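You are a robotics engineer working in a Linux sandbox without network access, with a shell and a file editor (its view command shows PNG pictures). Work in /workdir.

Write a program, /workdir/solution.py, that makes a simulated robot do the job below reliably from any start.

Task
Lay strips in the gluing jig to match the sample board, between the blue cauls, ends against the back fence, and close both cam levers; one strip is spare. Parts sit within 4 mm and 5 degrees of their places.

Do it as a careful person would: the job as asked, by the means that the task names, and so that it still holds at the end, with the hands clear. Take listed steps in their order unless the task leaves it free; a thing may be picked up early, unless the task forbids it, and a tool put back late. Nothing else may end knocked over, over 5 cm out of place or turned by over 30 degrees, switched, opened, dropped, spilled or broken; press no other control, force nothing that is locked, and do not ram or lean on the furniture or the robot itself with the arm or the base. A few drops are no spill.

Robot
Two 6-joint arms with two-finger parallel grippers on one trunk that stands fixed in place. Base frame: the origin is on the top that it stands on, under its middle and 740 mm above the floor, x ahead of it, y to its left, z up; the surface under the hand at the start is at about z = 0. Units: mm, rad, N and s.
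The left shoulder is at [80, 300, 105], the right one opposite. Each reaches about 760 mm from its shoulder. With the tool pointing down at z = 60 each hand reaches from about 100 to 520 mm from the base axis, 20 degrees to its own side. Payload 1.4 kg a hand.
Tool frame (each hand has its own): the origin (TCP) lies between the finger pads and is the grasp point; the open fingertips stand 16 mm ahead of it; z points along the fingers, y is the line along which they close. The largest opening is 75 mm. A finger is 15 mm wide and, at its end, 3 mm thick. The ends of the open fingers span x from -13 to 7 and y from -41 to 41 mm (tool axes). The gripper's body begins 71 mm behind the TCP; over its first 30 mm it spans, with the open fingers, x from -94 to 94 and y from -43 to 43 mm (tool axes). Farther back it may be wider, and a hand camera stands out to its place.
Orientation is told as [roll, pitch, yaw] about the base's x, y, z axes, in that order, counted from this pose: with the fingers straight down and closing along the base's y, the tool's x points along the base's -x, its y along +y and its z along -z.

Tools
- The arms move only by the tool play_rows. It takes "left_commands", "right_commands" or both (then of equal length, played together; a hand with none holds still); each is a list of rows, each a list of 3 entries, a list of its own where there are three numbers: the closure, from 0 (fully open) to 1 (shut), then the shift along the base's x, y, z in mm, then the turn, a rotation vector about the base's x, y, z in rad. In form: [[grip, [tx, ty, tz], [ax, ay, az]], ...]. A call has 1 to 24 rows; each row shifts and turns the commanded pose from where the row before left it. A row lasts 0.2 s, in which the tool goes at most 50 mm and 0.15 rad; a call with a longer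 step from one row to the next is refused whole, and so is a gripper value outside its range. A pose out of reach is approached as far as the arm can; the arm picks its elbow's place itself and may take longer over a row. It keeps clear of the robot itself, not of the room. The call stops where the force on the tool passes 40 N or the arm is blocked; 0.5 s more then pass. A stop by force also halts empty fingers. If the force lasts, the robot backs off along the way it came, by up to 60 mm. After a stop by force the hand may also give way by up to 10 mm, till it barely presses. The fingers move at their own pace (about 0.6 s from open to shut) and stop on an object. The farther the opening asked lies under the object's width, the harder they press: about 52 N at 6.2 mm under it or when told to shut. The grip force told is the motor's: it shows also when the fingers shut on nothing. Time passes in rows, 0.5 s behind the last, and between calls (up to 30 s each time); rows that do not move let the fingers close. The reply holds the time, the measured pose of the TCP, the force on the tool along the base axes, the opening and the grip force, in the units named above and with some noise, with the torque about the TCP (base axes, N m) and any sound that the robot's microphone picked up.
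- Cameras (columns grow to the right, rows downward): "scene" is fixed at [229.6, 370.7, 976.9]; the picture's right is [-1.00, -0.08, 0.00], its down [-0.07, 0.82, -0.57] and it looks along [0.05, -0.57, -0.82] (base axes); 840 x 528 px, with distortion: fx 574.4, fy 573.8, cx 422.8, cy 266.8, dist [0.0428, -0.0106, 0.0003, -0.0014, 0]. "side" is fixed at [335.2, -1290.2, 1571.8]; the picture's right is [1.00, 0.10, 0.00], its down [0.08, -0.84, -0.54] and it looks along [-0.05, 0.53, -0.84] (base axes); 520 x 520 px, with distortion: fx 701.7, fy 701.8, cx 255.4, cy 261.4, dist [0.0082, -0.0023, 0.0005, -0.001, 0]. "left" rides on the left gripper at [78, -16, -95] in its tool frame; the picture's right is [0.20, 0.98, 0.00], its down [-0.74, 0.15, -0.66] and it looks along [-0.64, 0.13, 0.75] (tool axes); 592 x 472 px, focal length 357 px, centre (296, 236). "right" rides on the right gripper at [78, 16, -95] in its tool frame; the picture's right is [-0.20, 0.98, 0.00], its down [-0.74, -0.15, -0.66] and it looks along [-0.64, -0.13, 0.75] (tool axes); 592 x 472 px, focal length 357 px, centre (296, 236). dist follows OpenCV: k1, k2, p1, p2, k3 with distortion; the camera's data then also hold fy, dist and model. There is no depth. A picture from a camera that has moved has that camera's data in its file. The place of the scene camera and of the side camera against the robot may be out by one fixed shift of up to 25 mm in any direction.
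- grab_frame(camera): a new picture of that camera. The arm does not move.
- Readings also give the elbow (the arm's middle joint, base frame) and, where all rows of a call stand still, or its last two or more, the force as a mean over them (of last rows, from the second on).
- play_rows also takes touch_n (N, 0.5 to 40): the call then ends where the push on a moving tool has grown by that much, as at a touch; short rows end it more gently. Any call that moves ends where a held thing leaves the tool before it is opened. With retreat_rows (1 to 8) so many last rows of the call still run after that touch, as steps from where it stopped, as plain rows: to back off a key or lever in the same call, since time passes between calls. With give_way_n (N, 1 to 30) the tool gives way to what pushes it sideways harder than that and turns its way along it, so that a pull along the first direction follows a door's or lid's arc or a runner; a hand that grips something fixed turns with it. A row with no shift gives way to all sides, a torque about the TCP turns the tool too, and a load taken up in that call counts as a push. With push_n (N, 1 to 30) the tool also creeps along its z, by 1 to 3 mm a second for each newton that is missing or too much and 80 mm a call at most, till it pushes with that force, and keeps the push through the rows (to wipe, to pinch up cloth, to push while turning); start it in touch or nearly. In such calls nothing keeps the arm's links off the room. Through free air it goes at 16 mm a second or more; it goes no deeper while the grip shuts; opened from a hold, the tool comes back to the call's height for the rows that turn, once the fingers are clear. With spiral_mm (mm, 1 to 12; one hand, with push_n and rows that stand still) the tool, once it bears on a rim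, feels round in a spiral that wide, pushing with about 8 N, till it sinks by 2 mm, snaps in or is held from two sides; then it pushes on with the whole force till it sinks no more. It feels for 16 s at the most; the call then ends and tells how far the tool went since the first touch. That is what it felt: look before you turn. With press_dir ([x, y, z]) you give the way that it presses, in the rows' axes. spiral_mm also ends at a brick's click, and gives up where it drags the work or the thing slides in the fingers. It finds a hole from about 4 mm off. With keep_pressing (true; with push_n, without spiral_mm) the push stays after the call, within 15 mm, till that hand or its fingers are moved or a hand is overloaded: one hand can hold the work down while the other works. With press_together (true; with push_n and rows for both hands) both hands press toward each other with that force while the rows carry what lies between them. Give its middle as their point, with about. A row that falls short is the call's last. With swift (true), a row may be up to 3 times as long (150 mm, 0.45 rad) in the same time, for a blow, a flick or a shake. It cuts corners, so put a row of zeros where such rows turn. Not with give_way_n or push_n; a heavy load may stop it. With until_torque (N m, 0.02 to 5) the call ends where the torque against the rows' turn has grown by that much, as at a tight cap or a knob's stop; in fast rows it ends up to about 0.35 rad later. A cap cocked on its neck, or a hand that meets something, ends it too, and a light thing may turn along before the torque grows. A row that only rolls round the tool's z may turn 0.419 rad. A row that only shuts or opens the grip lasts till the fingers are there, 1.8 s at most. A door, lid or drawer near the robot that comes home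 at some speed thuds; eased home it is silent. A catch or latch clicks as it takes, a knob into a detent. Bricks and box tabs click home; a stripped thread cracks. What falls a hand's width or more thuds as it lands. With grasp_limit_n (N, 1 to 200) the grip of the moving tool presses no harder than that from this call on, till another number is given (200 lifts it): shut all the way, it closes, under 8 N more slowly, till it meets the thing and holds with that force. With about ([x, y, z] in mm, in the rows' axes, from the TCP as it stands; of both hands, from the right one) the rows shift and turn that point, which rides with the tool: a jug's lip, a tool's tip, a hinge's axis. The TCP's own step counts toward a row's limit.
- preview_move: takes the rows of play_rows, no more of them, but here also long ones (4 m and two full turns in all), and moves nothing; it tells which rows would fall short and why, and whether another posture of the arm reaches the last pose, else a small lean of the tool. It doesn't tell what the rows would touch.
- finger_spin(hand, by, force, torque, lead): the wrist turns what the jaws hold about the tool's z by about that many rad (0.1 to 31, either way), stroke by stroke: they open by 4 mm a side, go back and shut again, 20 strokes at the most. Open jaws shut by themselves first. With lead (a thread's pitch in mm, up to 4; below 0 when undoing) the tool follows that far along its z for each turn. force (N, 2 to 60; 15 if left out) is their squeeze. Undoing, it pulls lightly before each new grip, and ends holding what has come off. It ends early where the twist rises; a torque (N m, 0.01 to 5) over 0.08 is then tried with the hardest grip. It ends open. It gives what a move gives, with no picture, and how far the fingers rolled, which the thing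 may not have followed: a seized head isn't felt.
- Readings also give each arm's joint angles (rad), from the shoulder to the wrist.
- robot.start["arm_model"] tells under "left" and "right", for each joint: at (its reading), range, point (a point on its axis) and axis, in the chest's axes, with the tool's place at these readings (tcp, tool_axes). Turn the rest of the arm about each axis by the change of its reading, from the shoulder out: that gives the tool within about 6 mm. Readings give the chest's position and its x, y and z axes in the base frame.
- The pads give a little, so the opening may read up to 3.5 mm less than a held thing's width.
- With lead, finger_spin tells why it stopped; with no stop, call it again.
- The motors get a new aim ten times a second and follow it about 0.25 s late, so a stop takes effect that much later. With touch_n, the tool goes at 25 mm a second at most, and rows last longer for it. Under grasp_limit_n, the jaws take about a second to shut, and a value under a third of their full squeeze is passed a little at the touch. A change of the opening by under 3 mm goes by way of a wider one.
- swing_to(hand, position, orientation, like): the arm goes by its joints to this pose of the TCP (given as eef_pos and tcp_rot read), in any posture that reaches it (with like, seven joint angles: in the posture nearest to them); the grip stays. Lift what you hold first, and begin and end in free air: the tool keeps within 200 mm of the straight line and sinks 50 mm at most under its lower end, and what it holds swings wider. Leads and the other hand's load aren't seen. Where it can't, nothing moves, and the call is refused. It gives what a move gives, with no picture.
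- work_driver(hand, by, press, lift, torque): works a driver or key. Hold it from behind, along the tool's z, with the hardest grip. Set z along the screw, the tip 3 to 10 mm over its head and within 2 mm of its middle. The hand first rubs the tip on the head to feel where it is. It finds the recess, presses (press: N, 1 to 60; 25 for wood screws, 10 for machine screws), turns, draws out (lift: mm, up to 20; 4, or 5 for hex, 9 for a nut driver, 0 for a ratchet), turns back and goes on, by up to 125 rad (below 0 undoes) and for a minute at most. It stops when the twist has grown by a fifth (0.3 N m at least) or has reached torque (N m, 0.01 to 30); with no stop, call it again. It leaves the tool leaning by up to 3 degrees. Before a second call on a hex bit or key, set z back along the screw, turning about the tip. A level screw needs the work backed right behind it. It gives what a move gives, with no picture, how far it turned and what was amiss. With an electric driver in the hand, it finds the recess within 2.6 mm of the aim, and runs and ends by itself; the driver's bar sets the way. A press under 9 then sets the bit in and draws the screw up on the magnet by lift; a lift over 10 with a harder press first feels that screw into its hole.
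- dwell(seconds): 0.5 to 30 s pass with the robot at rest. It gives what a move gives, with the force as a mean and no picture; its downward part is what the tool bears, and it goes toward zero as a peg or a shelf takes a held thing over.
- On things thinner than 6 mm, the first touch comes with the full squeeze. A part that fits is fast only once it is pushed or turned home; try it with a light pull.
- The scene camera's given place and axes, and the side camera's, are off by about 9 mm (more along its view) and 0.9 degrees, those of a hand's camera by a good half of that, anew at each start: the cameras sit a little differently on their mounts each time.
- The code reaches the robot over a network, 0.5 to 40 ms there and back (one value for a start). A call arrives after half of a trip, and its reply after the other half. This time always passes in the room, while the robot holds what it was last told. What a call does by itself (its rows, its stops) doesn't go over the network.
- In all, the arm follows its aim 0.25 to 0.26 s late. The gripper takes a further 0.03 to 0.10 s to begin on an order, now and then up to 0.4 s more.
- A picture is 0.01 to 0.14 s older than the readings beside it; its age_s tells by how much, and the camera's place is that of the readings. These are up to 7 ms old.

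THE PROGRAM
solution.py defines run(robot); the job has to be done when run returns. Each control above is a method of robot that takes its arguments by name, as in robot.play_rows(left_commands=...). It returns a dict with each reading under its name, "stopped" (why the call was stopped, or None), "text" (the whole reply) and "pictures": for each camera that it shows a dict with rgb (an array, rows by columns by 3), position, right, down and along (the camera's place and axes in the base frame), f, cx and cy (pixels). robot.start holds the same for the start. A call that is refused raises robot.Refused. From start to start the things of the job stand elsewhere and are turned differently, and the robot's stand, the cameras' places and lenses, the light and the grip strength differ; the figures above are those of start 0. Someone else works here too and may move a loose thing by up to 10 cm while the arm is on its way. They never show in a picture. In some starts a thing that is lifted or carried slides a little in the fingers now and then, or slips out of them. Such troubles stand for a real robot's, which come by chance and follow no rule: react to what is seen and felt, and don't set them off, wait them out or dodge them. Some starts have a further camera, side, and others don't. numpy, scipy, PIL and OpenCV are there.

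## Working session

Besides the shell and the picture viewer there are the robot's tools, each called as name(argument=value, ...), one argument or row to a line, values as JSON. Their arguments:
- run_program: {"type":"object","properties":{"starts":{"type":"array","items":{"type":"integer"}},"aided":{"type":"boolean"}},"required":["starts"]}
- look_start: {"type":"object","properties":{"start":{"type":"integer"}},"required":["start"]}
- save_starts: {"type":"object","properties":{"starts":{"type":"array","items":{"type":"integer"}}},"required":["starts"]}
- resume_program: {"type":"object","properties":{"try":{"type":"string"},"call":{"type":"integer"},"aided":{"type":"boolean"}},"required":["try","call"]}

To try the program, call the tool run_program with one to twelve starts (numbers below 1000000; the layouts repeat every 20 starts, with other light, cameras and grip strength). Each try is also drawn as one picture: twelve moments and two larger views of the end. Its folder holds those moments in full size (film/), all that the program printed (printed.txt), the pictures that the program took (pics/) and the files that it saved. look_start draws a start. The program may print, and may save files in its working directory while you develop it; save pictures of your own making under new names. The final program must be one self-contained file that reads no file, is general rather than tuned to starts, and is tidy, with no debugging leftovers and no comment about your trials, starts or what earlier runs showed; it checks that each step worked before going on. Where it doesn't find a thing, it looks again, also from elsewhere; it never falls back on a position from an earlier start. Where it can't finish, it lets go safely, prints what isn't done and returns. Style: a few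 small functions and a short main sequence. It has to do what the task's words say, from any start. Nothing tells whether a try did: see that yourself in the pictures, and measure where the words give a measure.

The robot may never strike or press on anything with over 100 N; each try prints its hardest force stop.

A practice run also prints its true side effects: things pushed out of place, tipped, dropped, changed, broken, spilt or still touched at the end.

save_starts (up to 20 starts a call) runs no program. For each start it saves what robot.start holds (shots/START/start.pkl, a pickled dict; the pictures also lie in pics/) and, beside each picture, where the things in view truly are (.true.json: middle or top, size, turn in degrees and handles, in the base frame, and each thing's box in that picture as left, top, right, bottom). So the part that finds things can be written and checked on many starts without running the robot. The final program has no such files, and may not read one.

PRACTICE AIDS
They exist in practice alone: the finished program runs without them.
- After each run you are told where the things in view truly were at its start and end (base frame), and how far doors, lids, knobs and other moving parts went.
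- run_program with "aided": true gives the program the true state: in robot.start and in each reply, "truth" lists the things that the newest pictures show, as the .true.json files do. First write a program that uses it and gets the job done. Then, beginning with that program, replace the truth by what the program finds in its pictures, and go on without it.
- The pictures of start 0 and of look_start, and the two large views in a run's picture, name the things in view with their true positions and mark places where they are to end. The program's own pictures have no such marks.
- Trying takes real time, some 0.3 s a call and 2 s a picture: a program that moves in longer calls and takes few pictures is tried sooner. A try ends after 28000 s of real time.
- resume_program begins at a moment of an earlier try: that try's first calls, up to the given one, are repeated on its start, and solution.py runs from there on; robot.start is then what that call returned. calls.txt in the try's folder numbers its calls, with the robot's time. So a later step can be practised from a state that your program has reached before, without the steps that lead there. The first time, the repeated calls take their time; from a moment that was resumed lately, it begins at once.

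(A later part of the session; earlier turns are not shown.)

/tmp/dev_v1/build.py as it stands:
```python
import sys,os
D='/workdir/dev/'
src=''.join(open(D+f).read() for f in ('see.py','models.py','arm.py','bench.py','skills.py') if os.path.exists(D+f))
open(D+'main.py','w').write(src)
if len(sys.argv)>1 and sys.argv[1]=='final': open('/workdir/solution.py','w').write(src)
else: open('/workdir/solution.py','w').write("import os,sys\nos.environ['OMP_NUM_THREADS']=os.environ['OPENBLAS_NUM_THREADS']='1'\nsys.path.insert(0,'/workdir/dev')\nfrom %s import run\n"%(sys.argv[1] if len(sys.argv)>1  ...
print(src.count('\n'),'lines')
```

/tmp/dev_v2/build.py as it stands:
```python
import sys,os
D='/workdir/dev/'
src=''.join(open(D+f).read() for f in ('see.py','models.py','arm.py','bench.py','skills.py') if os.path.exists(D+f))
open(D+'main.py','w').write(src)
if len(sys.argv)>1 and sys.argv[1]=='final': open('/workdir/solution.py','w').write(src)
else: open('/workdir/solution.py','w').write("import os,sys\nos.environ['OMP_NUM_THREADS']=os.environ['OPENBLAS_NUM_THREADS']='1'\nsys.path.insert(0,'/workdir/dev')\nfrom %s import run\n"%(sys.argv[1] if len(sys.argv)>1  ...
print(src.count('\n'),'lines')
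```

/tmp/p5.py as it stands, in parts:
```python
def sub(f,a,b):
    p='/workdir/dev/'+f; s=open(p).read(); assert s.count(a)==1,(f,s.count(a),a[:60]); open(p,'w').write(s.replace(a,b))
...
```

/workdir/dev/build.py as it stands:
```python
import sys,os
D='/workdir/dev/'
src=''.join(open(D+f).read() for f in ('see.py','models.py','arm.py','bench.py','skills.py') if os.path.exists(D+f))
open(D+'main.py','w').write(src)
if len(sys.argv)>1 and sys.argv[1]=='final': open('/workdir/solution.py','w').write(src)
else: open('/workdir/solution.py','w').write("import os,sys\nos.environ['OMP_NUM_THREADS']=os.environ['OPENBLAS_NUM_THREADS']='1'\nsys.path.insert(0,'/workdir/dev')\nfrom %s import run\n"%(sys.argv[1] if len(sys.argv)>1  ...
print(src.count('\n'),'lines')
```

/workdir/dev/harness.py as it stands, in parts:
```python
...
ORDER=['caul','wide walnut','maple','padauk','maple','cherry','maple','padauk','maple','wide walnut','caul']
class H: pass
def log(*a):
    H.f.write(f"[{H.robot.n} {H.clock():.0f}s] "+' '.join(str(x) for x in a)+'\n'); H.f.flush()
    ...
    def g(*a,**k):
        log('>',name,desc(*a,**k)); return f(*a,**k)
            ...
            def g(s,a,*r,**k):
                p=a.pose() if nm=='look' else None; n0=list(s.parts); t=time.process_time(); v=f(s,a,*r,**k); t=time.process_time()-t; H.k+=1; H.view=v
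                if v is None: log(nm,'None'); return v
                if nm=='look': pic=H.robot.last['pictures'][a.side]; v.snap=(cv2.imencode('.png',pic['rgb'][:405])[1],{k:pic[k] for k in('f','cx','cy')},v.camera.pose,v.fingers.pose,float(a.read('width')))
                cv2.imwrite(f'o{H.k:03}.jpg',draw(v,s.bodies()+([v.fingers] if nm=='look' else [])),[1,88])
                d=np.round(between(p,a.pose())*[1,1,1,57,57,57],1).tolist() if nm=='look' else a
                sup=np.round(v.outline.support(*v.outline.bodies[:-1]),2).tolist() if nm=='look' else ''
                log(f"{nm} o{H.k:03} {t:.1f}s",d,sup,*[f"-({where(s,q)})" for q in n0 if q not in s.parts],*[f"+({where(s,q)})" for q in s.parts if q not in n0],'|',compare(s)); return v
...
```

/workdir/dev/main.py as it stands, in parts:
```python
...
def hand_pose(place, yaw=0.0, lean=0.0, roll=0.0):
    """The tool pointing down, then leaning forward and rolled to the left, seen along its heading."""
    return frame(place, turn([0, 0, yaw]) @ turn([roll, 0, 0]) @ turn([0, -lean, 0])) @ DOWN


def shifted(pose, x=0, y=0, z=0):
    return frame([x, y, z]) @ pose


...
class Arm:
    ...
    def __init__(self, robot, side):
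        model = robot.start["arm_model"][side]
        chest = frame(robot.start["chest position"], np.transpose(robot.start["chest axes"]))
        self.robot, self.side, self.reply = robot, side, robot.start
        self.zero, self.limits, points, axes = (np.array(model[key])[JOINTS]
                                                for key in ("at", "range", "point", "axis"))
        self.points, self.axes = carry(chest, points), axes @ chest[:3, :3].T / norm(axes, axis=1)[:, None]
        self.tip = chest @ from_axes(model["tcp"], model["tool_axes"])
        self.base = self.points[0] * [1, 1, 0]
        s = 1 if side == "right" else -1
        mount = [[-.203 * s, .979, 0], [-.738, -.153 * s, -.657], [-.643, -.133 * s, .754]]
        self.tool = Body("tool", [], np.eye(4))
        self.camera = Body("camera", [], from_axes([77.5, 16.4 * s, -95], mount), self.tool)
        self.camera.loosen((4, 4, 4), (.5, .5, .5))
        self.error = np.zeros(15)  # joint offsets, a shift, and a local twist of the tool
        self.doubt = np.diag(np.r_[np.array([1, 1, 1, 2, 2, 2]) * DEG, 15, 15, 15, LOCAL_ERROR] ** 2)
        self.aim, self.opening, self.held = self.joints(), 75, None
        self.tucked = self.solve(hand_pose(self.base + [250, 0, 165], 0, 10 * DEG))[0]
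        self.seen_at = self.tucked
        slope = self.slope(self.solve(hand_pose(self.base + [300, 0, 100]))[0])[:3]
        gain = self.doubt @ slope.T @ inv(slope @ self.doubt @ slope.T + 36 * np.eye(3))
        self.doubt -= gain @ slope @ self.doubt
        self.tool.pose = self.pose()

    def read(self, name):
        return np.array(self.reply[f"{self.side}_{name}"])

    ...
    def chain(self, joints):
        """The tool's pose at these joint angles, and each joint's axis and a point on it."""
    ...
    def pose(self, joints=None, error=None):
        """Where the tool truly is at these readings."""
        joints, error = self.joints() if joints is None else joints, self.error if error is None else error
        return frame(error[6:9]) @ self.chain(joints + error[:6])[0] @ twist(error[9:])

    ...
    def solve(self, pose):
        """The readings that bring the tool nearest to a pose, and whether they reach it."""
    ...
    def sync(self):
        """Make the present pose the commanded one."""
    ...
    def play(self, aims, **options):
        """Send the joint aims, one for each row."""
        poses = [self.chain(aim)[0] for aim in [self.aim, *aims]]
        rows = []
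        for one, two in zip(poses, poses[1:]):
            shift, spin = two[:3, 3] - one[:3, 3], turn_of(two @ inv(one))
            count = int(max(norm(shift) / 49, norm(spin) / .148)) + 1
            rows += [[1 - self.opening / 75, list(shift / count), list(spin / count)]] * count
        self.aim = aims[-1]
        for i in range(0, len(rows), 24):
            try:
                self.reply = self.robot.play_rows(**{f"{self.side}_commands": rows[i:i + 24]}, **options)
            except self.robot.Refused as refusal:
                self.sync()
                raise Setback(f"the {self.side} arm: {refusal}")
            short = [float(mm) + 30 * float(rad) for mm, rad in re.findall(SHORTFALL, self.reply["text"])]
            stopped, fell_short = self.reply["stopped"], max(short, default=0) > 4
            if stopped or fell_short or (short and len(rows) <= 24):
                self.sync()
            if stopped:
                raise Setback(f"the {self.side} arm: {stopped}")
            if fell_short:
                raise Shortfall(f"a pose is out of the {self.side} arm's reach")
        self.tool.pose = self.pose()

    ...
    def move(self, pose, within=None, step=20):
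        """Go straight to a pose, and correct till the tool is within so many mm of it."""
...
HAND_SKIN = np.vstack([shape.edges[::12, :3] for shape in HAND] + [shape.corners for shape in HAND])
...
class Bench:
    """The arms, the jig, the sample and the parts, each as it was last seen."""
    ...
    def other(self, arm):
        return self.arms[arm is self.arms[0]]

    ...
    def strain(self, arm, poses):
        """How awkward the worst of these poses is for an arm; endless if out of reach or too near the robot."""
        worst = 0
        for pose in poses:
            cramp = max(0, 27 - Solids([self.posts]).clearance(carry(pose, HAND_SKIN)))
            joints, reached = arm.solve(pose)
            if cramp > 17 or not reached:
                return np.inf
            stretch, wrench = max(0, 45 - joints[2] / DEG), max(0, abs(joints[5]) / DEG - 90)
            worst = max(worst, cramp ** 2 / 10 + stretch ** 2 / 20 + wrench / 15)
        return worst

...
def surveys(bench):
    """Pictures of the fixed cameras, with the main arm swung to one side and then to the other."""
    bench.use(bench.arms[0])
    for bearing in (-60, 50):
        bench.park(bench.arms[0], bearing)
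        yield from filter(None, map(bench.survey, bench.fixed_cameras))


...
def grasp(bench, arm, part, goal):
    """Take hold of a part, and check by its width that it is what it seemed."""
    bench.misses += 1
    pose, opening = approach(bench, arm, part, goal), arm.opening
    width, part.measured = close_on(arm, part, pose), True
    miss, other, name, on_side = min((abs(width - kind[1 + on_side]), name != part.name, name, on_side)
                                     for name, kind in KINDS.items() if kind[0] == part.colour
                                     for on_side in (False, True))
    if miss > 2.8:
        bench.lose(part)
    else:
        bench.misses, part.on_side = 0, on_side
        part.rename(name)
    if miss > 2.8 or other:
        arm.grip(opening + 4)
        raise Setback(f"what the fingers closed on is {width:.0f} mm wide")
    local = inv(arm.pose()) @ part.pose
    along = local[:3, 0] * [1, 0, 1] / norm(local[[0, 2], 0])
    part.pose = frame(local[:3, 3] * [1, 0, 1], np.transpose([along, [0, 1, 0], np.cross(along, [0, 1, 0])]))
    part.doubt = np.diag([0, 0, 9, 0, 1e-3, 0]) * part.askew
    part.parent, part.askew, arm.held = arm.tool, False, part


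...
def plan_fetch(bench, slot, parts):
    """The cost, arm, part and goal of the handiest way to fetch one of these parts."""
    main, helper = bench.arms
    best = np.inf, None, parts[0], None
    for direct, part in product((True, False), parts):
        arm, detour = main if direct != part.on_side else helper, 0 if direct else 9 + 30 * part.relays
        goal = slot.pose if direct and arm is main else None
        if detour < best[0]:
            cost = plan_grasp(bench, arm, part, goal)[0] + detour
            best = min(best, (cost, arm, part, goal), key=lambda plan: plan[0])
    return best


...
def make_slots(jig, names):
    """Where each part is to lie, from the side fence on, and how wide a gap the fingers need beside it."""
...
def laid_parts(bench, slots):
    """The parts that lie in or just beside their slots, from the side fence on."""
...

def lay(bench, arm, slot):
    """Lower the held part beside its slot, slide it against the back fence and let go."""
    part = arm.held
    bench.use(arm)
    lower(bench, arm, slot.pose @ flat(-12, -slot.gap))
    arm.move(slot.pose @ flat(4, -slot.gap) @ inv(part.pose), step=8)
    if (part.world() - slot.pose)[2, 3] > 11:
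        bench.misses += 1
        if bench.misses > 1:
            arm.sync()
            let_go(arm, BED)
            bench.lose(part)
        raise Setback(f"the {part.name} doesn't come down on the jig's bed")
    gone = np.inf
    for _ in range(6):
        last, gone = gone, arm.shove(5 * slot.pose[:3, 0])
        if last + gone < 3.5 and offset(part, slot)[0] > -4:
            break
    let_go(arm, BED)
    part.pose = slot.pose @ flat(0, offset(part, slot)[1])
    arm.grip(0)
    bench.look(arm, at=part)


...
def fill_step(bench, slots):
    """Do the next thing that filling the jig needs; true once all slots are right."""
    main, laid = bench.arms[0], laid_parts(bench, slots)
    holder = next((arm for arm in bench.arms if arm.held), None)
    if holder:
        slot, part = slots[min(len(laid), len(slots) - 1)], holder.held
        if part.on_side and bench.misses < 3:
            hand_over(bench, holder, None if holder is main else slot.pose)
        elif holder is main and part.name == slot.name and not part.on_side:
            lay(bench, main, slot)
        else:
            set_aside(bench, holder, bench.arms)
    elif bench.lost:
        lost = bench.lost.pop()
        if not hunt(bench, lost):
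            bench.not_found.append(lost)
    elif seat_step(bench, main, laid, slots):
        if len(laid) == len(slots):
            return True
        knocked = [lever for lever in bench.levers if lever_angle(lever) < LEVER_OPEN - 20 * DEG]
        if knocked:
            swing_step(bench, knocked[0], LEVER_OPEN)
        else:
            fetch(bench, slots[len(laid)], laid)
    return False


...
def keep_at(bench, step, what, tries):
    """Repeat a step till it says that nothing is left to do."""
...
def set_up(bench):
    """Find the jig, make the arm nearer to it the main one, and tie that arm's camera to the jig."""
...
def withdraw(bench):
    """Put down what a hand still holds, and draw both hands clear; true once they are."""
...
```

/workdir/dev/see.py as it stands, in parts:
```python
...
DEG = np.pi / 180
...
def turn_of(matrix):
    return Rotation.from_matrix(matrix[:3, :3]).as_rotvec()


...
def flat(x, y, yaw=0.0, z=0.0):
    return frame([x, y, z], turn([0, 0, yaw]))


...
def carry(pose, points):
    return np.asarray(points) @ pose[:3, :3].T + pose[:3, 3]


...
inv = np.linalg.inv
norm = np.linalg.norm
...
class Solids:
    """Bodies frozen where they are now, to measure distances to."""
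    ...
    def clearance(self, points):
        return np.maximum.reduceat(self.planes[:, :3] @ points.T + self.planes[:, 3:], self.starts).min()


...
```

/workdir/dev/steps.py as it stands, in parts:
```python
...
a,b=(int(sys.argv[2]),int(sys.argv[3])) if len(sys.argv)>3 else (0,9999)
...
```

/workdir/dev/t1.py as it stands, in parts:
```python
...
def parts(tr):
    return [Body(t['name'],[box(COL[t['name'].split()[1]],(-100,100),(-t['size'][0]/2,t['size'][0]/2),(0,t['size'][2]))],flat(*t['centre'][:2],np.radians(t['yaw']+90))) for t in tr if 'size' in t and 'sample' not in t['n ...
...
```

```bash
cd /workdir; sed -n 255,350p runs/042_start328/calls.txt | awk '{printf "%s:%s:%s  ", $1,$2,$4} END {print ""}'; ls runs/042_start328/pics | grep png | tail -20 | tr '\n' ' '
```

```text
255:395.9:play_rows  256:395.9:grab_frame  257:397.6:play_rows  258:398.5:play_rows  259:399.2:swing_to  260:400.0:play_rows  261:400.7:swing_to  262:402.0:play_rows  263:403.7:play_rows  264:404.7:play_rows  265:404.7:grab_frame  266:406.3:play_rows  267:407.4:play_rows  268:408.2:swing_to  269:409.5:play_rows  270:411.2:play_rows  271:412.2:play_rows  272:412.2:grab_frame  273:413.8:play_rows  274:415.0:play_rows  275:415.7:swing_to  276:417.0:play_rows  277:418.7:play_rows  278:419.7:play_rows  279:419.7:grab_frame  280:421.2:play_rows  281:422.2:play_rows  282:422.9:swing_to  283:424.2:play_rows  284:426.0:play_rows  285:426.9:play_rows  286:426.9:grab_frame  287:428.5:play_rows  288:429.4:play_rows  289:430.2:swing_to  290:431.5:play_rows  291:433.2:play_rows  292:434.4:play_rows  293:434.4:grab_frame  294:436.0:play_rows  295:436.9:play_rows  296:437.7:swing_to  297:439.0:play_rows  298:440.7:play_rows  299:441.6:play_rows  300:441.7:grab_frame  301:443.3:play_rows  302:444.0:play_rows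  303:444.7:swing_to  304:446.1:play_rows  305:447.8:play_rows  306:448.9:play_rows  307:448.9:grab_frame  308:450.6:play_rows  309:451.3:play_rows  310:452.0:swing_to  311:453.4:play_rows  312:455.1:play_rows  313:456.2:play_rows  314:456.3:grab_frame  315:457.8:play_rows  316:458.7:play_rows  317:459.7:play_rows  318:460.6:play_rows  319:461.5:play_rows  320:462.2:play_rows  321:462.9:swing_to  322:464.3:play_rows  323:466.0:play_rows  324:467.2:play_rows  325:467.2:grab_frame  326:468.8:play_rows  327:469.7:play_rows  328:470.6:play_rows  329:471.6:play_rows  330:472.5:play_rows  331:473.4:play_rows  332:474.1:swing_to  333:475.5:play_rows  334:477.2:play_rows  335:478.3:play_rows  336:478.4:grab_frame  337:480.0:play_rows  338:480.7:swing_to  339:482.1:play_rows  340:483.8:play_rows  341:484.9:play_rows  342:484.9:grab_frame  343:486.4:play_rows  344:487.1:swing_to  345:488.4:play_rows  346:490.2:play_rows  347:491.1:play_rows  348:491.9:swing_to  349:491.9:grab_frame  350:493.5:play_rows  
277_right.png 280_right.png 282_right.png 291_right.png 295_right.png 304_right.png 311_right.png 319_right.png 326_right.png 333_right.png 341_right.png 348_right.png 355_right.png 367_right.png 378_right.png 384_right.png 392_right.png 694_scene.png 697_right.png 701_right.png 
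```

```bash
cd /workdir/dev; cat > probe2.py <<'E'
def run(robot):
    print(robot.start["text"])
E
python3 build.py probe2; cat harness.py | head -80
```

```text
1815 lines
"""dev harness: logs steps, overlays, est-vs-truth (truth is never used for control)"""
from rec import *
import sys, traceback, functools
ORDER=['caul','wide walnut','maple','padauk','maple','cherry','maple','padauk','maple','wide walnut','caul']
class H: pass
def log(*a):
    H.f.write(f"[{H.robot.n} {H.clock():.0f}s] "+' '.join(str(x) for x in a)+'\n'); H.f.flush()
def kind(n): return [k for k in KINDS if k in n][0]
def note_truth(tr):
    if not tr: return
    for t in tr:
        if 'pivot' in t: H.lev[t['name']]=t
    H.tr=tr
def X(b):
    "true base frame -> my frame"
    piv=H.lev['near cam lever']['pivot']; return b.jig.pose@inv(flat(*piv[:2]))
def compare(b):
    tr=H.robot.last.get('truth') if H.robot.last else None
    if not tr or not b.jig: return ''
    note_truth(tr)
    if 'near cam lever' not in H.lev: return ''
    T=[t for t in tr if 'size' in t and 'sample' not in t['name']]; out=[]; miss=[]; x=X(b); used=set()
    for t in T:
        c=carry(x,t['centre']); tp=x@flat(*t['centre'][:2],(t['yaw']+90)*DEG,t['centre'][2])
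        if not b.parts: break
        p=min(b.parts,key=lambda p:norm(p.world()[:3,3]-c)); l=inv(tp)@p.world(); e=np.r_[l[:3,3],(heading(l)/DEG+90)%180-90]
        if norm(e[:3])>40: miss.append(f"{kind(t['name'])[:6]}{np.round(t['centre']).astype(int).tolist()}".replace(' ','')); continue
        bad=abs(e[0])>4 or abs(e[1])>3 or abs(e[2])>3 or abs(e[3])>2 or p.name!=kind(t['name']) or t.get('tilt',0)>3
        bad=bad and (p.seated or norm(e[:3])>8 or p.name!=kind(t['name']) or t.get('tilt',0)>3)
        if bad or p.parent is not None or p is H.cur: out.append(f"{'*' if p is H.cur else ''}{kind(t['name'])}{'' if p.name==kind(t['name']) else '!='+p.name}{np.round(e,1).tolist()}"+(f" tilt{t['tilt']}/{np.arccos(min(1,abs(p.world()[2,1 if p.on_side else 2])))/DEG:.0f}" if t.get('tilt',0)>1 or p.askew or p.on_side else ''))
    lv=[round(t['now']) for t in H.lev.values()]; new=[m for m in miss if m not in H.miss]; H.miss+=new
    return '; '.join(out).replace(', ',',')+(' lev '+str(lv) if any(lv) else '')+(' MISS '+' '.join(new) if new else '')
def wrap(mod,name,desc):
    f=getattr(mod,name)
    def g(*a,**k):
        log('>',name,desc(*a,**k)); return f(*a,**k)
    setattr(mod,name,g)
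def where(b,p): return f"{p.name} {np.round(p.world()[:3,3]).astype(int).tolist()} {heading(p.world())/DEG:.0f}"
def cur(p): H.cur=p; return p
def install():
    if getattr(M,'_inst',0): return
    M._inst=1
    init=Bench.__init__
    def __init__(s,r): init(s,r); H.bench=s
    Bench.__init__=__init__
    for nm in ('look','survey'):
        def mk(nm,f):
            def g(s,a,*r,**k):
                p=a.pose() if nm=='look' else None; n0=list(s.parts); t=time.process_time(); v=f(s,a,*r,**k); t=time.process_time()-t; H.k+=1; H.view=v
                if v is None: log(nm,'None'); return v
                if nm=='look': pic=H.robot.last['pictures'][a.side]; v.snap=(cv2.imencode('.png',pic['rgb'][:405])[1],{k:pic[k] for k in('f','cx','cy')},v.camera.pose,v.fingers.pose,float(a.read('width')))
                cv2.imwrite(f'o{H.k:03}.jpg',draw(v,s.bodies()+([v.fingers] if nm=='look' else [])),[1,88])
                d=np.round(between(p,a.pose())*[1,1,1,57,57,57],1).tolist() if nm=='look' else a
                sup=np.round(v.outline.support(*v.outline.bodies[:-1]),2).tolist() if nm=='look' else ''
                log(f"{nm} o{H.k:03} {t:.1f}s",d,sup,*[f"-({where(s,q)})" for q in n0 if q not in s.parts],*[f"+({where(s,q)})" for q in s.parts if q not in n0],'|',compare(s)); return v
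            return g
        setattr(Bench,nm,mk(nm,getattr(Bench,nm)))
    wrap(M,'pick',lambda b,a,p,*r:a.side+' '+where(b,cur(p)))
    wrap(M,'stroke',lambda b,a,p,t,sh:a.side+' '+where(b,cur(p))+str(np.round(sh))+' at '+str(np.round((inv(p.pose)@t@frame([0,0,13.5]))[:3,3]))+' z %.2f'%t[2,2])
    for nm in ('push_sideways',):
        if hasattr(M,nm): wrap(M,nm,lambda b,a,p,s,*r:cur(p).name+' '+str(np.round(offset(p,s),1)))
    for nm in ('lay','swing_step','recover','set_aside','hand_over','hunt','work_free'):
        if hasattr(M,nm): wrap(M,nm,lambda *r,**k:'')
    rl=M.relocate
    def relocate(v,b,p,*a,**k):
        o=p.pose; r=rl(v,b,p,*a,**k)
        if r: log('RELOC',p.name,np.round(between(o,p.pose)*[1,1,1,57,57,57]))
        return r
    M.relocate=relocate
    fs=M.find_stray
    def find_stray(vs,b,name,g):
        t=time.process_time(); p,seen=fs(vs,b,name,g); t=time.process_time()-t; H.cur=p
        H.bench.parts.append(p); c=compare(H.bench); H.bench.parts.remove(p)
        log('STRAY %.1fs'%t,where(b,p),'side' if p.on_side else '',np.round(p.pose[2,:3],2).tolist(),'seen',seen,'|',c)
        cv2.imwrite(f'o{H.k:03}s.jpg',draw(vs[-1],b+[p,vs[-1].fingers]),[1,88])
        pickle.dump(([v.snap for v in vs],[(x.name,x.world(),getattr(x,'on_side',0)) for x in b],name,g,H.robot.last.get('truth'),X(H.bench) if H.lev else None),open(f's{H.k:03}.pkl','wb'))
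        return p,seen
    M.find_stray=find_stray
    rlv=M.read_lever
    def read_lever(v,b,l):
```

resume_program(
  try="042_start328",
  call=267,
)

```text
start 328: the program ran to its end; ended at 407 s after 0 calls; force stops 0; side effects: gj strip8 is still touched; picture: runs/043_start328/film.png
truly, at the start (base frame, mm): blue caul middle [186.0, 75.0, 20.0], turned -7.0 degrees; wide walnut strip middle [175.0, -652.0, 11.0], turned -3.0 degrees; narrow maple strip middle [248.0, 19.0, 11.0], turned -1.0 degrees; narrow padauk strip middle [304.0, -586.0, 11.0], turned 2.0 degrees; narrow maple strip middle [467.0, 11.0, 11.0], turned -3.0 degrees; wide cherry strip middle [110.0, 43.0, 11.0], turned 5.0 degrees; narrow maple strip middle [40.0, -544.0, 11.0], turned -10.0 degrees; narrow padauk strip middle [348.0, 30.0, 11.0], turned 2.0 degrees; narrow maple strip middle [444.0, -592.0, 11.0], turned 12.0 degrees; wide walnut strip middle [295.0, 14.0, 11.0], turned -4.0 degrees; blue caul middle [350.0, -616.0, 20.0], turned 1.0 degrees; striped sample board middle [553.0, -255.0, 125.0], turned -90.0 degrees; far cam lever middle [289.0, -430.0, 31.0], turned to 0.0 degrees (shut 0.0, open 100.0); near cam lever middle [179.0, -430.0, 31.0], turned to 0.0 degrees (shut 0.0, open 100.0); narrow walnut strip middle [235.0, -625.0, 11.0], turned 1.0 degrees
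truly, at the end (base frame, mm): blue caul middle [239.0, -150.0, 32.0], turned -90.0 degrees; wide walnut strip middle [175.0, -652.0, 11.0], turned -3.0 degrees; narrow maple strip middle [240.0, -198.0, 23.0], turned -90.0 degrees; narrow padauk strip middle [304.0, -586.0, 11.0], turned 2.0 degrees; narrow maple strip middle [467.0, 11.0, 11.0], turned -3.0 degrees; wide cherry strip middle [240.0, -255.0, 23.0], turned -90.0 degrees; narrow maple strip middle [240.0, -230.0, 23.0], turned 90.0 degrees; narrow padauk strip middle [240.0, -214.0, 23.0], turned -90.0 degrees; narrow maple strip middle [225.0, -297.0, 42.0], turned 89.0 degrees; wide walnut strip middle [240.0, -175.0, 23.0], turned -90.0 degrees; blue caul middle [350.0, -616.0, 20.0], turned 1.0 degrees; near cam lever middle [179.0, -430.0, 31.0], turned to 0.0 degrees (shut 0.0, open 100.0); far cam lever middle [289.0, -430.0, 31.0], turned to 0.0 degrees (shut 0.0, open 100.0); narrow walnut strip middle [235.0, -625.0, 11.0], turned 1.0 degrees; striped sample board middle [553.0, -255.0, 125.0], turned -90.0 degrees
truly, parts that move: far cam lever turns from 0 (shut) to 100 (open) degrees: 0 at the start, 0 to 0 on the way, 0 at the end; near cam lever turns from 0 (shut) to 100 (open) degrees: 0 at the start, 0 to 0 on the way, 0 at the end
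clock: 407.4
left_eef_pos: [218.9, 415.4, 176.0]
left_tcp_rot: [0.009, -0.126, 0.606]
left_force: [-0.1, -0.2, -0.3]
left_wrist_torque: [0.04, 0.02, 0.0]
left_width: 75.1
left_finger_force: 0.1
left_joint angles: [-0.62, -0.213, 0.0, 1.796, 1.433, 1.578, -0.014]
left_elbow: [30.9, 278.3, 365.3]
right_eef_pos: [230.7, -297.7, 47.5]
right_tcp_rot: [0.007, -0.148, -0.033]
right_force: [0.8, -0.4, 1.7]
right_wrist_torque: [-0.02, 0.16, 0.02]
right_width: 15.4
right_finger_force: 56.7
right_joint angles: [0.002, -0.332, 0.0, 2.395, 0.929, 1.569, 0.033]
right_elbow: [-6.6, -297.8, 356.7]
right hand out of reach, approached as far as the arm can: row 3 (row 3: the arm would meet the robot's body; short by 6.0 mm and 0.0 rad)
right joints allow a turn about the tool's z of: [2.269, 0.0]
chest position: [-0.0, 0.3, 104.9]
chest axes: [[1.0, 0.0, 0.0], [0.0, 1.0, 0.0], [0.0, 0.0, 1.0]]
```

View /workdir/runs/042_start328/pics/291_right.png

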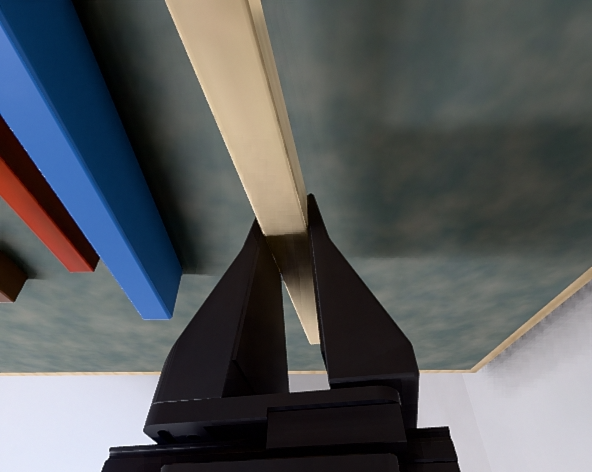

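```bash
cd /workdir/dev; sed -n 80,140p harness.py; cat rec.py | head -60; cat t35.py | head -30; ls ../shots | head -50 | tr '\n' ' '
```

```text
    def read_lever(v,b,l):
        r=rlv(v,b,l); log('LEVER',r,'%.0f'%(lever_angle(l)/DEG),'%d %.2f'%fit(v,b,[l.loosen(degrees=(0,0,.1))]).support(l)); return r
    M.read_lever=read_lever
    rs=M.read_sample
    def read_sample(v,b):
        r=rs(v,b); log('SAMPLE %.0f'%r[0],r[1]==ORDER[1:-1]); return r
    M.read_sample=read_sample
    pg=M.approach
    def approach(b,a,p,g):
        H.cur=p; r=pg(b,a,p,g); l=inv(p.pose)@r; v=H.view
        log('GRASP back %.0f lean %.0f roll %.0f open %.0f j3 %.0f'%(-l[0,3],np.arcsin(l[0,2])/DEG,np.arcsin(l[1,2])/DEG,a.opening-p.width,a.solve(r)[0][2]/DEG),p.name,round(v.outline.support(p)[1],2),'fill %.2f'%cover(v,v.outline.bodies,p,[p.colour])[0]); return r
    M.approach=approach
    def pr(*a): log('PRINT',*a); H.prints.append(' '.join(map(str,a)))
    M.print=pr
def verdict(robot):
    T=[]
    for c in H.bench.fixed_cameras:
        tr=robot.grab_frame(camera=c).get('truth'); note_truth(tr)
        for t in tr or []:
            if 'size' in t and all(norm(np.subtract(t['centre'],u['centre']))>1 for u in T): T.append(t)
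    if not T: return
    piv=H.lev['near cam lever']['pivot']; y=piv[1]+276; out=[]; ok=True
    for n in ORDER:
        w=KINDS[n][1]; c=np.array([piv[0]+52,y-w/2,12+KINDS[n][2]/2]); y-=w
        t=min([t for t in T if n in t['name']] or T,key=lambda t:norm(c-t['centre'])); e=t['centre']-c; a=t['yaw']%180-90
        out.append(f"{e[0]:.0f},{e[1]:.0f}"+(f",z{e[2]:.0f}" if abs(e[2])>1 else '')+(f",a{a:.0f}" if a else '')); ok&=norm(e)<4 and abs(a)<5
    lv=[round(t['now']) for t in H.lev.values()]
    print('VERDICT','OK' if ok and min(lv)>90 else 'FAIL',*out,lv)
def run(robot,main=None):
    install(); H.robot=robot=Rec(robot); H.f=open('log.txt','w'); H.k=0; H.lev={}; H.cur=None; H.prints=[]; H.miss=[]
    H.clock=lambda:next((r['clock'] for _,_,r in robot.log[::-1] if 'clock' in r),0)
    note_truth(robot.start.get('truth')); t=time.time()
    try: (main or M.run)(robot)
    except Exception: s=traceback.format_exc(); log(s); print(s[-500:])
    print(' / '.join(H.prints)[-400:]); print(f'{robot.n} calls {H.clock():.0f}s real {time.time()-t:.0f}s')
    pickle.dump(robot.log,open('log.pkl','wb')); verdict(robot)
"""dev helpers: logging robot, overlays"""
import os,pickle,time,numpy as np,cv2
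cv2.setNumThreads(1)
import main as M
from main import *
np.set_printoptions(precision=1,suppress=True,linewidth=170)
class Rec:
    def __init__(s,robot):
        s.r=robot; s.start=robot.start; s.Refused=robot.Refused; s.log=[]; s.truth={t['name']+str(i):t for i,t in enumerate(robot.start.get('truth',[]))}; s.n=0; s.last=None
    def __getattr__(s,name):
        f=getattr(s.r,name)
        def g(**kw):
            r=f(**kw); s.n+=1
            if name=='grab_frame': s.last=r
            s.log.append((name,kw,{k:v for k,v in r.items() if k not in('pictures',)})); return r
        return g
def draw(v,bodies,z=1):
    im=cv2.resize(v.rgb[...,::-1].astype(np.uint8),None,fx=z,fy=z,interpolation=cv2.INTER_CUBIC); o=Outline(v,bodies,4)
    for k in o.pixels: cv2.circle(im,tuple((((k+.5)*z-.5)*16).astype(int)),8,(0,255,0),-1,cv2.LINE_AA,4)
    return im
def truth_parts(tr,jig):
    piv=[t for t in tr if t['name']=='near cam lever'][0]['pivot']; X=jig.pose@inv(flat(*piv[:2])); out=[]
    for t in tr:
        if 'size' in t and 'sample' not in t['name']:
            n=[k for k in KINDS if k in t['name']][0]; out.append(Part(n,X@flat(*t['centre'][:2],(t['yaw']+90)*DEG,t['centre'][2])))
    return out
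"""offline: is there a relay spot on a full table, and can each laid part be dragged?"""
from t34 import *
class Got(Exception): pass
def lower(b,a,g): raise Got(g)
M.lower=lower; Bench.use=lambda *a:0; Bench.survey=lambda *a:0
for k in map(int,sys.argv[1].split(',')):
    b=make(k); out=[]; a=b.arms[1]; t=time.time()
    for name,roll,back in (('maple',30,0),('cherry',0,40)):
      for a,T in ((b.arms[1],b.arms),(b.arms[1],b.arms[1:]),(b.arms[0],b.arms[:1])):
        p=Part(name,inv(hand_pose([-back,0,8],0,0,roll*DEG))); p.parent=a.tool; a.held=p
        try: set_aside(b,a,T)
        except Got as g: out.append(g.args[0][:2,3])
        except Unfinished: out.append('NONE')
    a.held=None; S=make_slots(b.jig,['wide walnut','maple','padauk','maple','cherry','maple','padauk','maple','wide walnut']); dr=''
    for n in range(0):
        b.parts=S[:n+2]; dr+=str(len(plan_stroke(b,b.arms[0],S[n],on_top(S[n]),40*S[n].pose[:3,0])))
    print(k,*out,dr,f'{time.time()-t:.0f}s',flush=True)
0 1 10 100 101 102 103 104 105 106 107 108 109 11 110 111 112 113 114 115 116 117 118 119 12 120 121 122 123 124 125 126 127 128 129 13 130 131 132 133 134 135 136 137 138 139 14 15 16 17 
```

```bash
cd /workdir/dev; grep -n "class Solids" -A28 see.py models.py; grep -n "class Part" -A45 models.py; grep -h "out of the" ../runs/0[34]*/printed.txt | sort | uniq -c; grep -l "out of the" ../runs/0[34]*/printed.txt
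```

```text
see.py:126:class Solids:
see.py-127-    """Bodies frozen where they are now, to measure distances to."""
see.py-128-
see.py-129-    def __init__(self, bodies):
see.py-130-        planes = [shape.planes @ inv(body.world()) for body in bodies for shape in body.shapes]
see.py-131-        self.planes, self.starts = np.vstack(planes), np.cumsum([0, *map(len, planes[:-1])])
see.py-132-
see.py-133-    def clearance(self, points):
see.py-134-        return np.maximum.reduceat(self.planes[:, :3] @ points.T + self.planes[:, 3:], self.starts).min()
see.py-135-
see.py-136-
see.py-137-class View:
see.py-138-    """One picture, freed of distortion, with the body that stands for its camera."""
see.py-139-
see.py-140-    def __init__(self, picture, camera):
see.py-141-        rgb, self.f, self.camera = picture["rgb"], picture["f"], camera
see.py-142-        self.centre = np.array([picture["cx"], picture["cy"]]) - .5
see.py-143-        if "dist" in picture:
see.py-144-            ideal = np.array([[self.f, 0, self.centre[0]], [0, self.f, self.centre[1]], [0, 0, 1]])
see.py-145-            real = ideal.copy()
see.py-146-            real[1, 1] = picture["fy"]
see.py-147-            rgb = cv2.undistort(rgb, real, np.array(picture["dist"], float), None, ideal)
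see.py-148-        self.rgb = cv2.GaussianBlur(rgb.astype(np.float32), (0, 0), .6)
see.py-149-        self.size = np.array(rgb.shape[1::-1])
see.py-150-        r, g, b = cv2.split(np.log(self.rgb + 12))
see.py-151-        self.raw_tone = cv2.merge([r - g, g - b, (r + g + b) / 3])
see.py-152-
see.py-153-    def project(self, points):
see.py-154-        """Pixels of points in the base frame; far outside the picture if behind the camera."""
22:class Part(Body):
23-    """A strip or caul; its frame has x along it, z through its upper face and the origin in its middle."""
24-
25-    def __init__(self, name, pose, on_side=False, askew=False):
26-        super().__init__(name, [], pose)
27-        self.on_side, self.askew, self.measured, self.seated = on_side, askew, False, False
28-        self.nudges = self.relays = 0
29-        self.rename(name)
30-
31-    def rename(self, name):
32-        self.name, (self.colour, *sizes) = name, KINDS[name]
33-        self.width, self.height = sizes[::-1] if self.on_side else sizes
34-        self.shapes = [box(self.colour, *[(-size / 2, size / 2) for size in (LENGTH, self.width, self.height)])]
35-
36-    def turn_frame(self, vector):
37-        """Turn the frame by a quarter or half turn; the part itself stays as it is."""
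38-        axes = turn(vector)
39-        self.pose = self.pose @ frame([0, 0, 0], axes)
40-        self.doubt = np.kron(np.eye(2), axes.T) @ self.doubt @ np.kron(np.eye(2), axes)
41-        self.on_side ^= bool(abs(axes[2, 2]) < .5)
42-        self.rename(self.name)
43-
44-    def face_up(self):
45-        self.turn_frame([-np.round(np.arctan2(*self.pose[2, 1:3]) / (90 * DEG)) * 90 * DEG, 0, 0])
46-
47-    def lay_level(self, level):
48-        world = self.world()
49-        self.pose, self.parent = flat(*world[:2, 3], heading(world), level + self.height / 2), None
50-        self.doubt, self.askew = np.zeros((6, 6)), False
51-        self.loosen((3, 2, 0), (0, 0, 1))
52-
53-    def unsettle(self, mm):
54-        """Allow for the part to be shifted and turned by about so much on what it lies on."""
55-        return self.loosen((1.5 * mm, mm, 0), (0, 0, .4 * mm))
56-
57-
58-def may_be(part, other, mm):
59-    """Whether two parts may be the same one, by their colour and place."""
60-    return part.colour == other.colour and norm((part.pose - other.pose)[:2, 3]) < mm
61-
62-
63-def make_jig(pose):
64-    """The jig and its two cam levers."""
65-    jig = Body("jig", [box(PLATE, (-64, 176), (-64, 300), (0, BED)),
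66-                       box(PALE, (-64, 176), (SIDE_FENCE, 300), (BED, 40)),
67-                       box(PALE, (BACK_FENCE, 176), (41, SIDE_FENCE), (BED, 26))], pose)
    109 setback: a pose is out of the right arm's reach
../runs/042_start328/printed.txt
```

```bash
cd /workdir/dev; cat > probe2.py <<'E'
from rec import *
def run(robot):
    b=Bench(robot); a=b.arms[1]; a.opening=0; a.sync()
    print('base',a.base,'now clear %.1f'%Solids([b.posts]).clearance(carry(a.pose(),HAND_SKIN)))
    a.move(shifted(a.pose(),x=30,z=30)); a.sync()
    one=a.chain(a.aim)[0]
    for y,z,lean in [(-300,30,-10),(-300,30,0),(-300,30,10),(-300,30,18),(-300,50,10),(-300,80,10),(-300,80,0),(-250,30,10),(-350,30,10),(-350,30,0)]:
        two=hand_pose([170,y,z],0,lean*DEG)
        lo,hi=160,290
        for _ in range(6):
            x=(lo+hi)/2; two=hand_pose([x,y,z],0,lean*DEG)
            t=robot.preview_move(right_commands=[[1,list(two[:3,3]-one[:3,3]),list(turn_of(two@inv(one)))]])['text']
            if 'short by' in t or 'would meet' in t: lo=x; last=t
            else: hi=x
        two=hand_pose([hi,y,z],0,lean*DEG)
        print(y,z,lean,'x>=%.0f'%hi,'clear %.1f'%Solids([b.posts]).clearance(carry(two,HAND_SKIN)),a.solve(two)[0]/DEG,a.solve(two)[1])
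    print(last[-300:])
E
cat t34.py | head -30
```

```text
"""offline: parts dropped or moved near their places; does planning get to a grasp?"""
import sys,os,json,glob,pickle,time
os.environ['OMP_NUM_THREADS']=os.environ['OPENBLAS_NUM_THREADS']='1'
import main as M
from main import *
np.set_printoptions(precision=0,suppress=True,linewidth=170)
PIV={0:(288,-416),2:(288,-266),3:(288,-316),9:(288,-316),7:(238,-366),11:(238,-366),15:(238,-366),8:(188,-416),14:(238,184)}
PIV.update({k:(288,-366) for k in (1,4,5,10,12,13)}); PIV.update({k:(288,134) for k in (6,16,17,18,19)})
class R: pass
def make(k):
    r=R(); r.start=pickle.load(open(f'/workdir/shots/{k}/start.pkl','rb')); b=Bench(r)
    b.jig,*b.levers=make_jig(flat(*PIV[k%20])); b.sample=make_sample(b.jig)
    b.arms.sort(key=lambda a:norm(carry(b.jig.pose,JIG_MIDDLE)-a.base))
    for a in b.arms:
        q=a.solve(flat(*a.base[:2],35*DEG*np.sign(a.base[1]))@hand_pose([200,0,175],0,7*DEG))[0]; j=np.zeros(7); j[JOINTS]=q
        a.reply=dict(a.reply,**{a.side+'_joint angles':j})
    T={}
    for f in glob.glob(f'/workdir/shots/{k}/pics/*.true.json'):
        for t in json.load(open(f))['things']:
            if 'size' in t and 'sample' not in t['name']: T[tuple(t['centre'])]=t
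    b.parts=[Part([n for n in KINDS if n in t['name']][0],flat(*t['centre'][:2],(t['yaw']+90)*DEG,t['centre'][2])) for t in T.values()]
    return b
if __name__=='__main__':
  rng=np.random.default_rng(1); S=[]
  M.stroke=lambda b,a,p,t,sh:S.append((a.side[0],(inv(p.pose)@t@frame([0,0,13.5]))[:3,3].round().astype(int).tolist(),(sh@p.pose[:3,:3]).round().astype(int).tolist()[:2],round(np.arccos(-t[2,2])/DEG)))
  for k in map(int,sys.argv[1].split(',')):
    b=make(k); P=list(b.parts); m=b.arms[0]
    for p0 in sorted(P,key=lambda p:-norm(p.pose[:3,3]-m.base))[:2]:
      for mode in ('side','out','out','moved'):
        for _ in range(50):
```

resume_program(
  try="042_start328",
  call=267,
)

```text
start 328: the program ran to its end; ended at 411 s after 63 calls; force stops 0; side effects: gj strip8 is still touched; picture: runs/044_start328/film.png
truly, at the start (base frame, mm): blue caul middle [186.0, 75.0, 20.0], turned -7.0 degrees; wide walnut strip middle [175.0, -652.0, 11.0], turned -3.0 degrees; narrow maple strip middle [248.0, 19.0, 11.0], turned -1.0 degrees; narrow padauk strip middle [304.0, -586.0, 11.0], turned 2.0 degrees; narrow maple strip middle [467.0, 11.0, 11.0], turned -3.0 degrees; wide cherry strip middle [110.0, 43.0, 11.0], turned 5.0 degrees; narrow maple strip middle [40.0, -544.0, 11.0], turned -10.0 degrees; narrow padauk strip middle [348.0, 30.0, 11.0], turned 2.0 degrees; narrow maple strip middle [444.0, -592.0, 11.0], turned 12.0 degrees; wide walnut strip middle [295.0, 14.0, 11.0], turned -4.0 degrees; blue caul middle [350.0, -616.0, 20.0], turned 1.0 degrees; striped sample board middle [553.0, -255.0, 125.0], turned -90.0 degrees; far cam lever middle [289.0, -430.0, 31.0], turned to 0.0 degrees (shut 0.0, open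 100.0); near cam lever middle [179.0, -430.0, 31.0], turned to 0.0 degrees (shut 0.0, open 100.0); narrow walnut strip middle [235.0, -625.0, 11.0], turned 1.0 degrees
truly, at the end (base frame, mm): blue caul middle [239.0, -150.0, 32.0], turned -90.0 degrees; wide walnut strip middle [175.0, -652.0, 11.0], turned -3.0 degrees; narrow maple strip middle [240.0, -198.0, 23.0], turned -90.0 degrees; narrow padauk strip middle [304.0, -586.0, 11.0], turned 2.0 degrees; narrow maple strip middle [467.0, 11.0, 11.0], turned -3.0 degrees; wide cherry strip middle [240.0, -255.0, 23.0], turned -90.0 degrees; narrow maple strip middle [240.0, -230.0, 23.0], turned 90.0 degrees; narrow padauk strip middle [240.0, -214.0, 23.0], turned -90.0 degrees; narrow maple strip middle [253.0, -297.0, 70.0], turned 89.0 degrees; wide walnut strip middle [240.0, -175.0, 23.0], turned -90.0 degrees; blue caul middle [350.0, -616.0, 20.0], turned 1.0 degrees; far cam lever middle [289.0, -430.0, 31.0], turned to 0.0 degrees (shut 0.0, open 100.0); near cam lever middle [179.0, -430.0, 31.0], turned to 0.0 degrees (shut 0.0, open 100.0); striped sample board middle [553.0, -255.0, 125.0], turned -90.0 degrees; narrow walnut strip middle [235.0, -625.0, 11.0], turned 1.0 degrees
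truly, parts that move: far cam lever turns from 0 (shut) to 100 (open) degrees: 0 at the start, 0 to 0 on the way, 0 at the end; near cam lever turns from 0 (shut) to 100 (open) degrees: 0 at the start, 0 to 0 on the way, 0 at the end
base [  60.  -299.7    0. ] now clear 3.9
-300 30 -10 x>=201 clear 3.2 [ -0.1  -4.7 134.1  60.6  90.   -0.1] True
-300 30 0 x>=221 clear 8.9 [ -0.1 -10.7 136.4  54.4  90.   -0.1] True
-300 30 10 x>=243 clear 12.8 [ -0.1 -16.  139.3  46.7  90.   -0.1] True
-300 30 18 x>=260 clear 16.8 [ -0.1 -20.4 142.7  39.7  90.   -0.1] True
-300 50 10 x>=233 clear 2.7 [ -0.1 -20.1 137.3  52.8  90.   -0.1] True
-300 80 10 x>=215 clear -15.4 [ -0.1 -25.8 133.8  62.1  90.   -0.1] True
-300 80 0 x>=184 clear -26.7 [ -0.1 -22.8 132.9  69.9  90.   -0.1] True
-250 30 10 x>=186 clear -41.2 [ 19.4 -28.8 146.8  52.6  93.3  19.2] True
-350 30 10 x>=235 clear 5.6 [-14.8 -16.3 139.5  47.1  87.4 -14.6] True
-350 30 0 x>=215 clear 3.8 [-14.2 -10.7 136.3  54.3  90.  -14.2] True
right hand would fall short: row 1 (row 1: the arm would meet the robot's body; short by 4.0 mm and 0.0 rad; no clear posture reaches the last pose from here; it does with the tool turned by [-0.192, 0.192, 0.0] rad about the base axes)
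```

```bash
cd /workdir/dev; mkdir -p v8 && cp see.py models.py arm.py bench.py skills.py v8/; cat > /tmp/e9.py <<'E'
exec(open('/tmp/p5.py').read())
sub('arm.py','''        self.aim, self.opening, self.held = self.joints(), 75, None
''','''        self.aim, self.opening, self.held = self.joints(), 75, None
        self.balks = []  # aims that the arm fell short of
''')
sub('arm.py','''            if fell_short:
                raise Shortfall''','''            if fell_short:
                self.balks.append(aims[-1])
                raise Shortfall''')
sub('bench.py','''        worst = 0
        for pose in poses:
            cramp = max(0, 27 - Solids([self.posts]).clearance(carry(pose, HAND_SKIN)))
            joints, reached = arm.solve(pose)
            if cramp > 17 or not reached:
                return np.inf
''','''        worst, posts = 0, Solids([self.posts])
        for pose in poses:
            joints, reached = arm.solve(pose)
            room, room_as_read = (posts.clearance(carry(hand, HAND_SKIN)) for hand in (pose, arm.chain(joints)[0]))
            if room < 10 or not reached:
                return np.inf
            cramp = max(0, 27 - min(room, room_as_read))
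            balked = sum(np.exp(-(norm(joints - aim) / .2) ** 2) for aim in arm.balks)
''')
sub('bench.py','''stretch ** 2 / 20 + wrench / 15)''','''stretch ** 2 / 20 + wrench / 15 + 8 * balked)''')
sub('models.py','self.nudges = self.relays = 0','self.nudges = self.relays = self.tries = 0')
sub('skills.py','''    part.parent, part.askew, arm.held = arm.tool, False, part
''','''    part.parent, part.askew, part.tries, arm.held = arm.tool, False, 0, part
''')
sub('skills.py','''    for direct, part in product((True, False), parts):
        arm, detour = main if direct != part.on_side else helper, 0 if direct else 9 + 30 * part.relays
        goal = slot.pose if direct and arm is main else None
''','''    for (first, relay), part in product(((main, 0), (helper, 9), (main, 25)), parts):
        arm, detour = bench.other(first) if part.on_side else first, relay + 30 * part.relays if relay else 0
        goal = slot.pose if arm is main and not relay else None
''')
sub('skills.py','''    """The cost, arm, part and goal of the handiest way to fetch one of these parts."""''',
 '''    """The cost, arm, part and goal of the handiest way to fetch one of these parts, at once or by way of the table."""''')
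sub('skills.py','''def lay(bench, arm, slot):
    """Lower the held part beside its slot, slide it against the back fence and let go."""
    part = arm.held
''','''def can_lay(bench, arm, slot):
    """Whether the held part is the right one, and held so that the arm gets it to its slot."""
    part = arm.held
    return part.name == slot.name and not part.on_side and part.tries < 3 \\
        and bench.strain(arm, [slot.pose @ flat(-12, -slot.gap) @ inv(part.pose)]) < np.inf


def lay(bench, arm, slot):
    """Lower the held part beside its slot, slide it against the back fence and let go."""
    part = arm.held
    part.tries += 1
''')
sub('skills.py','''elif holder is main and part.name == slot.name and not part.on_side:''','''elif holder is main and can_lay(bench, main, slot):''')
E
python3 /tmp/e9.py; diff <(cat v8/{see,models,arm,bench,skills}.py) <(cat {see,models,arm,bench,skills}.py)
cat > cramp.py <<'E'
"""dev: the first grasp is one that can't lay the part"""
import harness
from harness import *
def main(robot):
    b=Bench(robot); set_up(b); list(surveys(b)); slots=make_slots(b.jig,ORDER[1:-1])[6:7]
    blind=int(abs(robot.start['right_force'][0]*10)+abs(robot.start['left_force'][1]*10))%2; log('BLIND',blind); print('blind',blind)
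    G,pg,st,pf=M.GRASPS,M.plan_grasp,Bench.strain,M.plan_fetch
    M.GRASPS=[g for g in G if g[2]==0 and g[3]>5*DEG]; M.plan_grasp=lambda b,a,p,g:pg(b,a,p,None)
    def step():
        if any(a.held for a in b.arms): M.GRASPS,M.plan_grasp=G,pg
        return bool(laid_parts(b,slots)) or fill_step(b,slots)
    if blind: M.can_lay=lambda b,a,s:a.held.tries<3
    try: keep_at(b,step,'not laid',20); print('laid')
    except Unfinished as e: print('not done',e)
    withdraw(b)
def run(robot): harness.run(robot,main)
E
python3 build.py cramp; awk 'length>120' main.py; cat steps.py | head -20
```

```text
398c398
<         self.nudges = self.relays = 0
---
>         self.nudges = self.relays = self.tries = 0
793a794
>         self.balks = []  # aims that the arm fell short of
899a901
>                 self.balks.append(aims[-1])
996c998
<         worst = 0
---
>         worst, posts = 0, Solids([self.posts])
998d999
<             cramp = max(0, 27 - Solids([self.posts]).clearance(carry(pose, HAND_SKIN)))
1000c1001,1002
<             if cramp > 17 or not reached:
---
>             room, room_as_read = (posts.clearance(carry(hand, HAND_SKIN)) for hand in (pose, arm.chain(joints)[0]))
>             if room < 10 or not reached:
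1001a1004,1005
>             cramp = max(0, 27 - min(room, room_as_read))
>             balked = sum(np.exp(-(norm(joints - aim) / .2) ** 2) for aim in arm.balks)
1003c1007
<             worst = max(worst, cramp ** 2 / 10 + stretch ** 2 / 20 + wrench / 15)
---
>             worst = max(worst, cramp ** 2 / 10 + stretch ** 2 / 20 + wrench / 15 + 8 * balked)
1329c1333
<     part.parent, part.askew, arm.held = arm.tool, False, part
---
>     part.parent, part.askew, part.tries, arm.held = arm.tool, False, 0, part
1523c1527
<     """The cost, arm, part and goal of the handiest way to fetch one of these parts."""
---
>     """The cost, arm, part and goal of the handiest way to fetch one of these parts, at once or by way of the table."""
1526,1528c1530,1532
<     for direct, part in product((True, False), parts):
<         arm, detour = main if direct != part.on_side else helper, 0 if direct else 9 + 30 * part.relays
<         goal = slot.pose if direct and arm is main else None
---
>     for (first, relay), part in product(((main, 0), (helper, 9), (main, 25)), parts):
>         arm, detour = bench.other(first) if part.on_side else first, relay + 30 * part.relays if relay else 0
>         goal = slot.pose if arm is main and not relay else None
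1581a1586,1592
> def can_lay(bench, arm, slot):
>     """Whether the held part is the right one, and held so that the arm gets it to its slot."""
>     part = arm.held
>     return part.name == slot.name and not part.on_side and part.tries < 3 \
>         and bench.strain(arm, [slot.pose @ flat(-12, -slot.gap) @ inv(part.pose)]) < np.inf
> 
> 
1584a1596
>     part.tries += 1
1663c1675
<         elif holder is main and part.name == slot.name and not part.on_side:
---
>         elif holder is main and can_lay(bench, main, slot):
1827 lines
import sys,re
a,b=(int(sys.argv[2]),int(sys.argv[3])) if len(sys.argv)>3 else (0,9999)
full=len(sys.argv)>4
for l in open(f'/workdir/runs/{sys.argv[1]}/log.txt'):
    m=re.match(r'\[(\d+) \d+s\] (.*)',l)
    if not m or not a<=int(m[1])<=b: continue
    t=m[2].replace('narrow walnut','nw').replace('wide walnut','ww').replace(', ',',').replace('the commanded pose is now the measured one','')
    if t.startswith(('look','survey')):
        if full: print(m[1],re.sub(r' \d+\.\ds \[.*?\]','',t,count=1)[:200])
        elif '+(' in t or '-(' in t: print(m[1],t[:9],*re.findall(r'[+-]\(.*?\)',t))
    elif full or not t.startswith(('GRASP','> lay','> recover','> push')): print(m[1],t[:230])
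```

```bash
cd /workdir; cat solution.py; grep -n "def can_lay" dev/main.py; ls runs | tail -4; cd dev; python3 -c "import main; print('imports')"
```

```text
import os,sys
os.environ['OMP_NUM_THREADS']=os.environ['OPENBLAS_NUM_THREADS']='1'
sys.path.insert(0,'/workdir/dev')
from cramp import run
1586:def can_lay(bench, arm, slot):
042_start328
042_start334
043_start328
044_start328
imports
```

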